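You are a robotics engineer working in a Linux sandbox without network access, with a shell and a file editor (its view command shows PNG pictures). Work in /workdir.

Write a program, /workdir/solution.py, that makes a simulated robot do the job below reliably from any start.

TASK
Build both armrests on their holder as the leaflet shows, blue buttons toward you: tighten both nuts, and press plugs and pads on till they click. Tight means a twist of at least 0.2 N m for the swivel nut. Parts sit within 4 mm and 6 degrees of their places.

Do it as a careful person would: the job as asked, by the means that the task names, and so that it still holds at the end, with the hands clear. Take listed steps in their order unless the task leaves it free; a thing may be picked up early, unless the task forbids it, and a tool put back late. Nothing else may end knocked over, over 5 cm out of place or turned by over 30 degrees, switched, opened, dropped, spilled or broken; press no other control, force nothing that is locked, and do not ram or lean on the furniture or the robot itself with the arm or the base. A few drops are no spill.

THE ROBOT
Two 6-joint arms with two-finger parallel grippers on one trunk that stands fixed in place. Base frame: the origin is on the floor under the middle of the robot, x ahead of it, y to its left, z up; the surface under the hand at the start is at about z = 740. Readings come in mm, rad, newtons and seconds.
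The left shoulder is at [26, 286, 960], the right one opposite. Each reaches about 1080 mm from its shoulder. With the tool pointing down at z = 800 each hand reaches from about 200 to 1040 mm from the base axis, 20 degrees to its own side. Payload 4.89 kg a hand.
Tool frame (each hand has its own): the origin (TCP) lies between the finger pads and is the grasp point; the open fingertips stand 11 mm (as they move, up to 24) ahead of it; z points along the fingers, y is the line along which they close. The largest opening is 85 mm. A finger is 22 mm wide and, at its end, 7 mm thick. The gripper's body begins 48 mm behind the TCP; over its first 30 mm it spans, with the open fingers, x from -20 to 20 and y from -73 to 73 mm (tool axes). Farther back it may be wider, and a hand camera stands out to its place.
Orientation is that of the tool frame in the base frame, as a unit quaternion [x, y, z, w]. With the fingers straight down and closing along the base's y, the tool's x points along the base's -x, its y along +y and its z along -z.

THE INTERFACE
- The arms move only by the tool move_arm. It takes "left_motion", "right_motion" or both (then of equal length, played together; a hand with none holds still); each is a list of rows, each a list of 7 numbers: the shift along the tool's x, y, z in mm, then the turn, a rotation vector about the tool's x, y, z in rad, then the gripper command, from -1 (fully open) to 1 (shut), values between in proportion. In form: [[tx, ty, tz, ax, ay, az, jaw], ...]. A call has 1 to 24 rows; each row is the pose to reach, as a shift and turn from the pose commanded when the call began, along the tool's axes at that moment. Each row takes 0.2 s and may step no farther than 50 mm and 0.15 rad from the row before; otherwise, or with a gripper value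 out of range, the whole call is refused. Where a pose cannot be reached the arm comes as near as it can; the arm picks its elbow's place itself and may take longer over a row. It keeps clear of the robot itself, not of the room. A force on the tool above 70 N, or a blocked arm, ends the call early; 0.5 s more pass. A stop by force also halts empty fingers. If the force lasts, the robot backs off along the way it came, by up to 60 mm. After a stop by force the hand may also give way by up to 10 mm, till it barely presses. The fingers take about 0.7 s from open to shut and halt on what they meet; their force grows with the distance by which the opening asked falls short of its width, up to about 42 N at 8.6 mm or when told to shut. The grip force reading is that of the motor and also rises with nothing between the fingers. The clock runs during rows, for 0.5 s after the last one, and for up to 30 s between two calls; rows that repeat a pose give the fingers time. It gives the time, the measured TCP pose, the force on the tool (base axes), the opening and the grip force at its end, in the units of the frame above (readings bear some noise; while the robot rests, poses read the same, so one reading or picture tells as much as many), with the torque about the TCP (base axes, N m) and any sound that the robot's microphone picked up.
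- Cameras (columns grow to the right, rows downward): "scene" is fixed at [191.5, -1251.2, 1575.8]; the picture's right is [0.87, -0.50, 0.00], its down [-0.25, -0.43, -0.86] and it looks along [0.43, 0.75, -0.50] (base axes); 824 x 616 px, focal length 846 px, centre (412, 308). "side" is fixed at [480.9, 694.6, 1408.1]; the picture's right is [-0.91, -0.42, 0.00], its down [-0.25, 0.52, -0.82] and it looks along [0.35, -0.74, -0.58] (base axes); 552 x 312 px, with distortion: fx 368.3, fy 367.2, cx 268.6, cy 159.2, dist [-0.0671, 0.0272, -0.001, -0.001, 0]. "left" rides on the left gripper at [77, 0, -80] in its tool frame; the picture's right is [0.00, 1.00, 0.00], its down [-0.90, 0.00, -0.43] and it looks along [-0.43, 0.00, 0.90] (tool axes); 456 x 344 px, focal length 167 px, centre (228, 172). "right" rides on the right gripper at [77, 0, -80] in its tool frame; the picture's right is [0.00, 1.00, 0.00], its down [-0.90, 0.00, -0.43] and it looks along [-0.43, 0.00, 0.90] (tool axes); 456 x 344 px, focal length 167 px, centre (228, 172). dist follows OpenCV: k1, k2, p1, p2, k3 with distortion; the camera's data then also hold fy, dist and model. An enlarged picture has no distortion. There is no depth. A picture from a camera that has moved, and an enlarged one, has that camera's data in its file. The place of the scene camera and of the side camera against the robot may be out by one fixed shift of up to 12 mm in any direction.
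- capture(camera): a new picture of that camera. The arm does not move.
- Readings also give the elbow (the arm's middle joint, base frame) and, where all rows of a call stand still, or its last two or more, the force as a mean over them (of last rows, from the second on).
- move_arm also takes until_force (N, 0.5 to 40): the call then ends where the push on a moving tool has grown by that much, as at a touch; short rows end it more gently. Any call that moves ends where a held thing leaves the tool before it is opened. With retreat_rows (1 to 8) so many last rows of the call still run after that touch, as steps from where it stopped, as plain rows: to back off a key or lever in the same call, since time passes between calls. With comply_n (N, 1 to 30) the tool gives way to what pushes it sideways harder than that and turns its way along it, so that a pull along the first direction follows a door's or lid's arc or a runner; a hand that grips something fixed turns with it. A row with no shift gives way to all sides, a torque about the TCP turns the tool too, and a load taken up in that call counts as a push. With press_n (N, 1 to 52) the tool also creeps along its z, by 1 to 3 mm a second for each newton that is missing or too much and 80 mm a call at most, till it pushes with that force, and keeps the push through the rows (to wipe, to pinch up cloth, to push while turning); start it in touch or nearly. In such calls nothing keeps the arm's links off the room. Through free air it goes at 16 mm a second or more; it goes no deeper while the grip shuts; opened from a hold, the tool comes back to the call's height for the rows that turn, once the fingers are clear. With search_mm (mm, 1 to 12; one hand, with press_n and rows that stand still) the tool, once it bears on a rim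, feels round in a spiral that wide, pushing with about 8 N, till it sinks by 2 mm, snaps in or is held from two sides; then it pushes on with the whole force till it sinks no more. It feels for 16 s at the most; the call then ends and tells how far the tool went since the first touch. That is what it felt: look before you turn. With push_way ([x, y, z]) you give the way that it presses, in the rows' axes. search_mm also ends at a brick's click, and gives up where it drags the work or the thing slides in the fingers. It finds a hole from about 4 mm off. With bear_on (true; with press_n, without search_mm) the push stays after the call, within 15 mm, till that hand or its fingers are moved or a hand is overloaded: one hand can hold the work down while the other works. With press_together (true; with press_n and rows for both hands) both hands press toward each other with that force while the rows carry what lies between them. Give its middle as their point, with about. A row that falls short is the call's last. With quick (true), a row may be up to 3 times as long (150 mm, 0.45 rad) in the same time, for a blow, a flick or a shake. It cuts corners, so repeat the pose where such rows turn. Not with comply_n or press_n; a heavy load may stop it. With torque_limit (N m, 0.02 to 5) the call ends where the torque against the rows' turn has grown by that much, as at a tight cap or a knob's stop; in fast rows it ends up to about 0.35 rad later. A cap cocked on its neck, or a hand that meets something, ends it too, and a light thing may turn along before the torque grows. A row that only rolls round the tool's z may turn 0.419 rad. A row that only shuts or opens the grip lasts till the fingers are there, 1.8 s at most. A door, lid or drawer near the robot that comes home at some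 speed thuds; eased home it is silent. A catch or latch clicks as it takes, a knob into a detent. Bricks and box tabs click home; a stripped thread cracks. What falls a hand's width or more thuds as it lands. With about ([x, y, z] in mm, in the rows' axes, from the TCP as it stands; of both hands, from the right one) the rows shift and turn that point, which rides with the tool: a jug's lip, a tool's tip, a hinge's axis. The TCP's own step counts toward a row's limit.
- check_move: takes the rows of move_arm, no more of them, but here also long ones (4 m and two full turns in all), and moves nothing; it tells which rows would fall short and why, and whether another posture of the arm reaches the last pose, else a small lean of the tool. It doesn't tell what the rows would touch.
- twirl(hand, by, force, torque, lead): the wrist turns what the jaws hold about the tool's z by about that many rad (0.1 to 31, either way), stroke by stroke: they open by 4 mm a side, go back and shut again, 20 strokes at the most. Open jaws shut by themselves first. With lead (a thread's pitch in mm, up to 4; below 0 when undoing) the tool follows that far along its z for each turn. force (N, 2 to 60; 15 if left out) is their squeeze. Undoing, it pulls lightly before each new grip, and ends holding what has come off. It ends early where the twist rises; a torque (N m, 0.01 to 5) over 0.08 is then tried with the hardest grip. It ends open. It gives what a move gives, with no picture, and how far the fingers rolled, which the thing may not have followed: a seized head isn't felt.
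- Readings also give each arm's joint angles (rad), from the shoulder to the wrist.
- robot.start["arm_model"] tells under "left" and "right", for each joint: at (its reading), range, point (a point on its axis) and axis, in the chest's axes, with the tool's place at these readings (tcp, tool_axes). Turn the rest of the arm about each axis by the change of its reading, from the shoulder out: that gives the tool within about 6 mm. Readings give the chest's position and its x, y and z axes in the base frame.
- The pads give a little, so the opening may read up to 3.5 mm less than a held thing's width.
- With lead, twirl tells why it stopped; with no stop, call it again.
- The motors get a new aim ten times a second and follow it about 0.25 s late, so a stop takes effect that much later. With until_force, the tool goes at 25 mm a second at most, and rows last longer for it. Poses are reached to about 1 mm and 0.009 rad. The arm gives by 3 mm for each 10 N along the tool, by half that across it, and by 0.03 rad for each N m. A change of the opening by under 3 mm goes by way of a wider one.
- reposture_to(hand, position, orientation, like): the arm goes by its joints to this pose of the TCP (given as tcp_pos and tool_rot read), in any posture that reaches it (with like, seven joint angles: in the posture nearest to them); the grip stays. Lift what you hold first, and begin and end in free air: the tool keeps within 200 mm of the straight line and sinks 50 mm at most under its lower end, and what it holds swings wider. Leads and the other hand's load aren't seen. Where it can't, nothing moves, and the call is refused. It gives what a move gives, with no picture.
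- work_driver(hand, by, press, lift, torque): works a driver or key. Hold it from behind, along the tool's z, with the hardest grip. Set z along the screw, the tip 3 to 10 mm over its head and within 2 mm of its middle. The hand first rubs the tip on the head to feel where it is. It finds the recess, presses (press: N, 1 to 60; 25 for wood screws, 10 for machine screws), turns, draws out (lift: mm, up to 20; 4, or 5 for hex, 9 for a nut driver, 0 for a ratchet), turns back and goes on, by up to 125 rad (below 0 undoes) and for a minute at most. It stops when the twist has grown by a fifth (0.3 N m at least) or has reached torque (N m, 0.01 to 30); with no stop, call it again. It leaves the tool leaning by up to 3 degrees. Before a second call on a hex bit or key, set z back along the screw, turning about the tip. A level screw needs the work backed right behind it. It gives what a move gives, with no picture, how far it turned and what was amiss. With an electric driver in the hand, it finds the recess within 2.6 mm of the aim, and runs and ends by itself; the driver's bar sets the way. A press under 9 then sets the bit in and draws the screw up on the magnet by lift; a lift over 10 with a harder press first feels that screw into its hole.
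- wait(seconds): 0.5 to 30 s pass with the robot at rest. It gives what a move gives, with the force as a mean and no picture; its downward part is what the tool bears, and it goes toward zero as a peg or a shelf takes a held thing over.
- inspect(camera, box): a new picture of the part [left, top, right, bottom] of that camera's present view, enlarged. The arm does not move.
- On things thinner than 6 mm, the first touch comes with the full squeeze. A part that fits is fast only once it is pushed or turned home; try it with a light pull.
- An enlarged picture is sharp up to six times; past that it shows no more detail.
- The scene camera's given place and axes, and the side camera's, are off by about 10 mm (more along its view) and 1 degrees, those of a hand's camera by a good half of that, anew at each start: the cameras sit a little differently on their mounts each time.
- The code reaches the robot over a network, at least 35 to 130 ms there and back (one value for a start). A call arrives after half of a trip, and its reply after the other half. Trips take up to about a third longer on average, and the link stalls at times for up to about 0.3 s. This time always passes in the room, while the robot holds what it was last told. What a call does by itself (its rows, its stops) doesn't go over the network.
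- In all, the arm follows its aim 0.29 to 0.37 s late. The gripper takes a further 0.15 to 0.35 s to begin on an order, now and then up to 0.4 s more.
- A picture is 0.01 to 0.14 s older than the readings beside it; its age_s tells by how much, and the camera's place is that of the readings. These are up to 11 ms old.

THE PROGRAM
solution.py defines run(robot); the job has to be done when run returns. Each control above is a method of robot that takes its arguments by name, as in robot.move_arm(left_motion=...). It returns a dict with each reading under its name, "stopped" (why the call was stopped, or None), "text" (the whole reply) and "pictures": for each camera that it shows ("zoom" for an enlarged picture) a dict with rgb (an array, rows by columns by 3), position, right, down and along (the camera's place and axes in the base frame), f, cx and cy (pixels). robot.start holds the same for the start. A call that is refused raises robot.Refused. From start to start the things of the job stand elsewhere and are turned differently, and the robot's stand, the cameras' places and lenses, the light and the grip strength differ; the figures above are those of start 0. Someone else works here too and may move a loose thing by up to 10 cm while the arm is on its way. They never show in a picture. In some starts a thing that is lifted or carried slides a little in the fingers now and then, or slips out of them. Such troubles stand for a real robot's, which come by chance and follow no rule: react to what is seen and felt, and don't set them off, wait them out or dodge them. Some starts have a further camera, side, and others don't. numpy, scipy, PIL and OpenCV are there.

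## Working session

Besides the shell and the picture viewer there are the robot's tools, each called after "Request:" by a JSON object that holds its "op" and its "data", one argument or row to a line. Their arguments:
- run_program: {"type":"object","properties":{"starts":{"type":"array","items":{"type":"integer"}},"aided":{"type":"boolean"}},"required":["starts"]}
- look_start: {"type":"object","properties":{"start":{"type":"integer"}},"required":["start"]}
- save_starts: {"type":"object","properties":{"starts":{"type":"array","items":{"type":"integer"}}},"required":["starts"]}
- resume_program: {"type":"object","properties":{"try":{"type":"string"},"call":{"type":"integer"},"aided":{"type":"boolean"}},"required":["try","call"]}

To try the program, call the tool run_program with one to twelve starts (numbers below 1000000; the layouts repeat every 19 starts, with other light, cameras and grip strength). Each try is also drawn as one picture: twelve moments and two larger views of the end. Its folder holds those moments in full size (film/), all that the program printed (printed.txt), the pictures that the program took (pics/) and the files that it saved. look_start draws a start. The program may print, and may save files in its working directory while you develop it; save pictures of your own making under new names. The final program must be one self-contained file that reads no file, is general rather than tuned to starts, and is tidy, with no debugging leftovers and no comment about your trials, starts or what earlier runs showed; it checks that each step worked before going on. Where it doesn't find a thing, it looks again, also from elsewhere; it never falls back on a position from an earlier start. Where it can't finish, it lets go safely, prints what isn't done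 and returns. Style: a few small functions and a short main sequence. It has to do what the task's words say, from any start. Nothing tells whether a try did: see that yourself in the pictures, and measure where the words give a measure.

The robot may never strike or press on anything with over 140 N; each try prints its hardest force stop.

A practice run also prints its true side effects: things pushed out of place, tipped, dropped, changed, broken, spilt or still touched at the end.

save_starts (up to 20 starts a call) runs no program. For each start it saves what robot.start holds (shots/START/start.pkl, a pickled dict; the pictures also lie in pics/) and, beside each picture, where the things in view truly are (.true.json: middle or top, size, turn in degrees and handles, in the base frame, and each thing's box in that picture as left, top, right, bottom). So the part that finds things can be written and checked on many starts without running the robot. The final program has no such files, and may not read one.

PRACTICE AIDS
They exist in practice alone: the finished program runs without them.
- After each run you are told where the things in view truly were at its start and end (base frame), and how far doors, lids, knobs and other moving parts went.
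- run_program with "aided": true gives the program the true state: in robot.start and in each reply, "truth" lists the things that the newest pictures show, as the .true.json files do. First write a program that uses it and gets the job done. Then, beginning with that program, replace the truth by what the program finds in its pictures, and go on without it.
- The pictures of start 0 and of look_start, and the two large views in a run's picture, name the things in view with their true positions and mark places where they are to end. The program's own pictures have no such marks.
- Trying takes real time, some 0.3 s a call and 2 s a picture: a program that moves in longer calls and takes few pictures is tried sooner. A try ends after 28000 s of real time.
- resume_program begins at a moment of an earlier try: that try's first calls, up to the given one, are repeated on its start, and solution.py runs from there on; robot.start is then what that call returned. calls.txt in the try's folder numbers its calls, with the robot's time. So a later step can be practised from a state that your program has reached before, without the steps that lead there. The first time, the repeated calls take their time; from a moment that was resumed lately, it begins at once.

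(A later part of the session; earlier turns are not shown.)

View /workdir/pics/ends031.png

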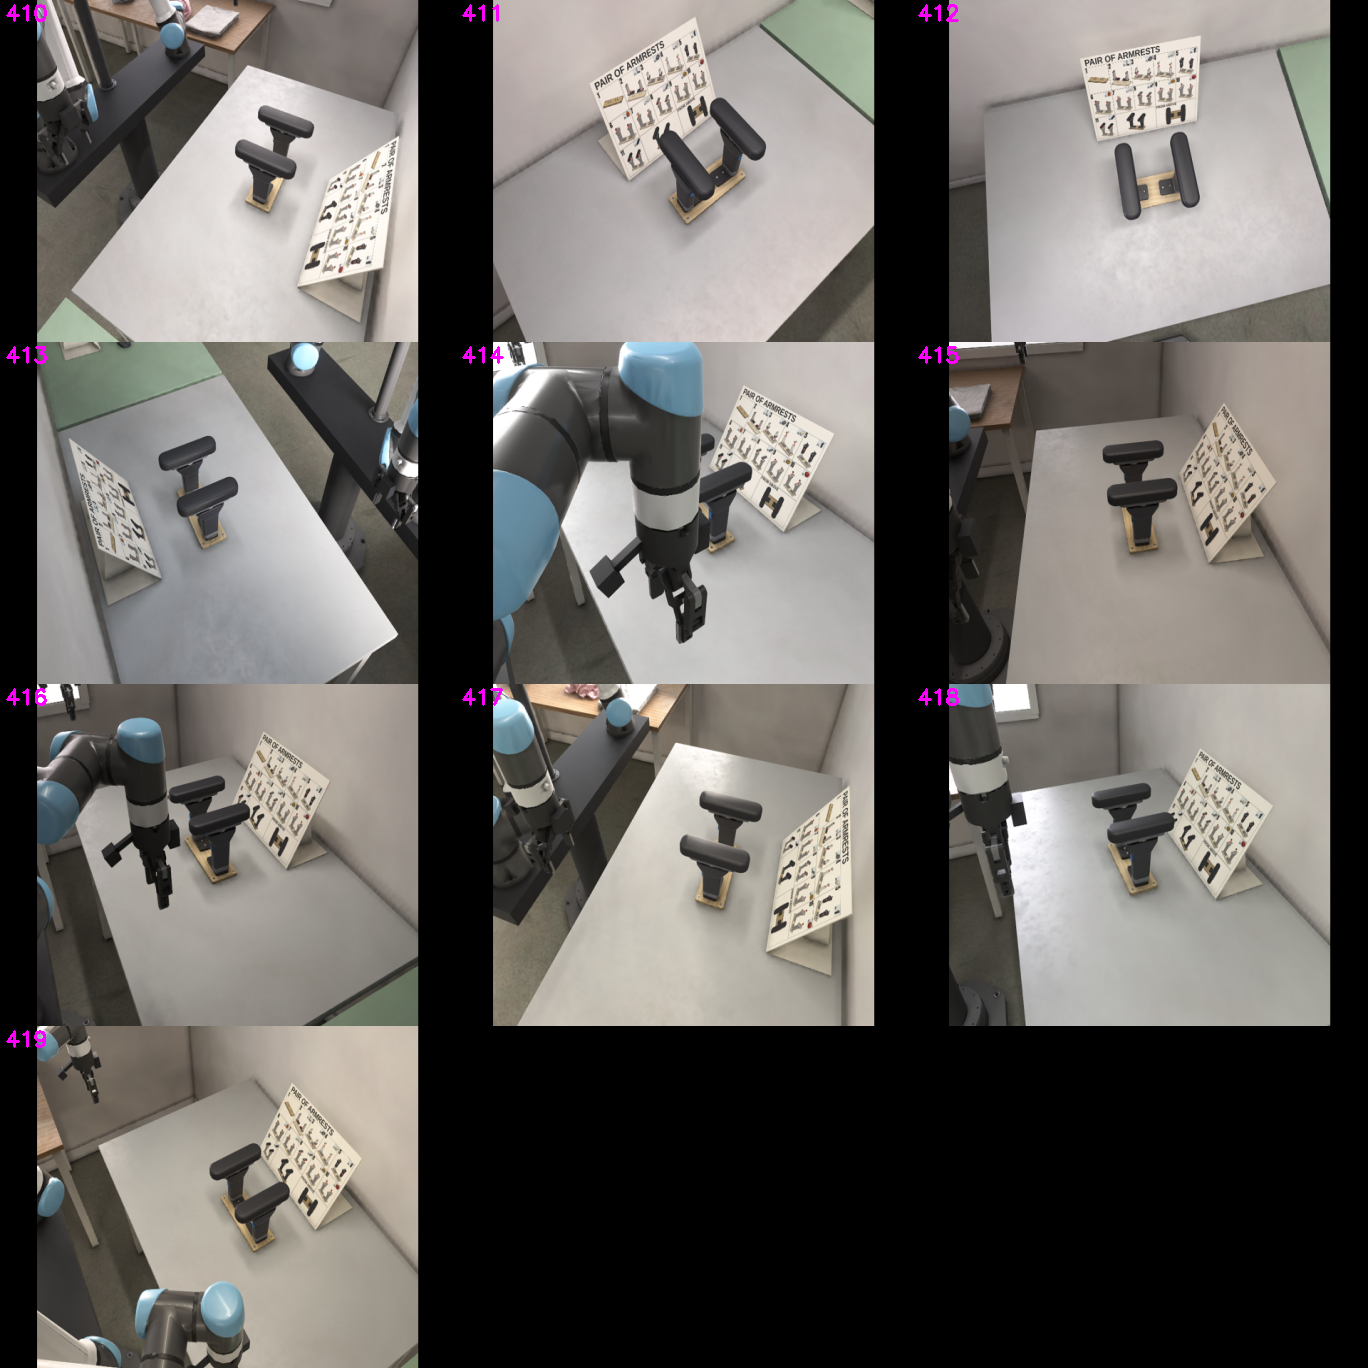

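View /workdir/pics/last.png

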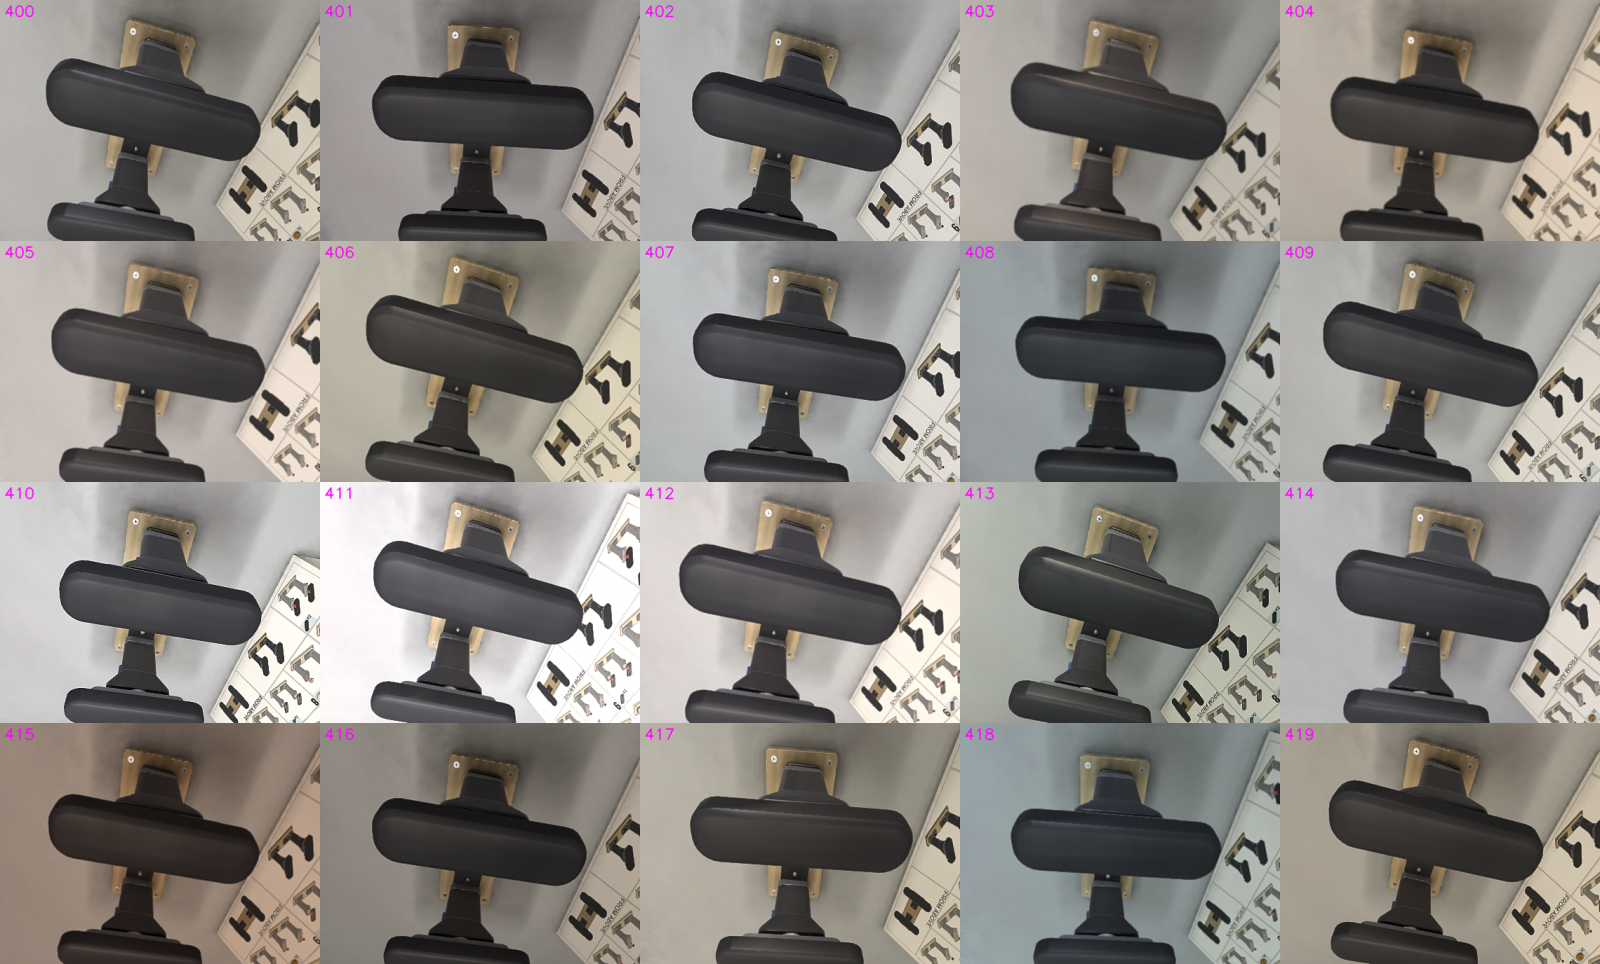

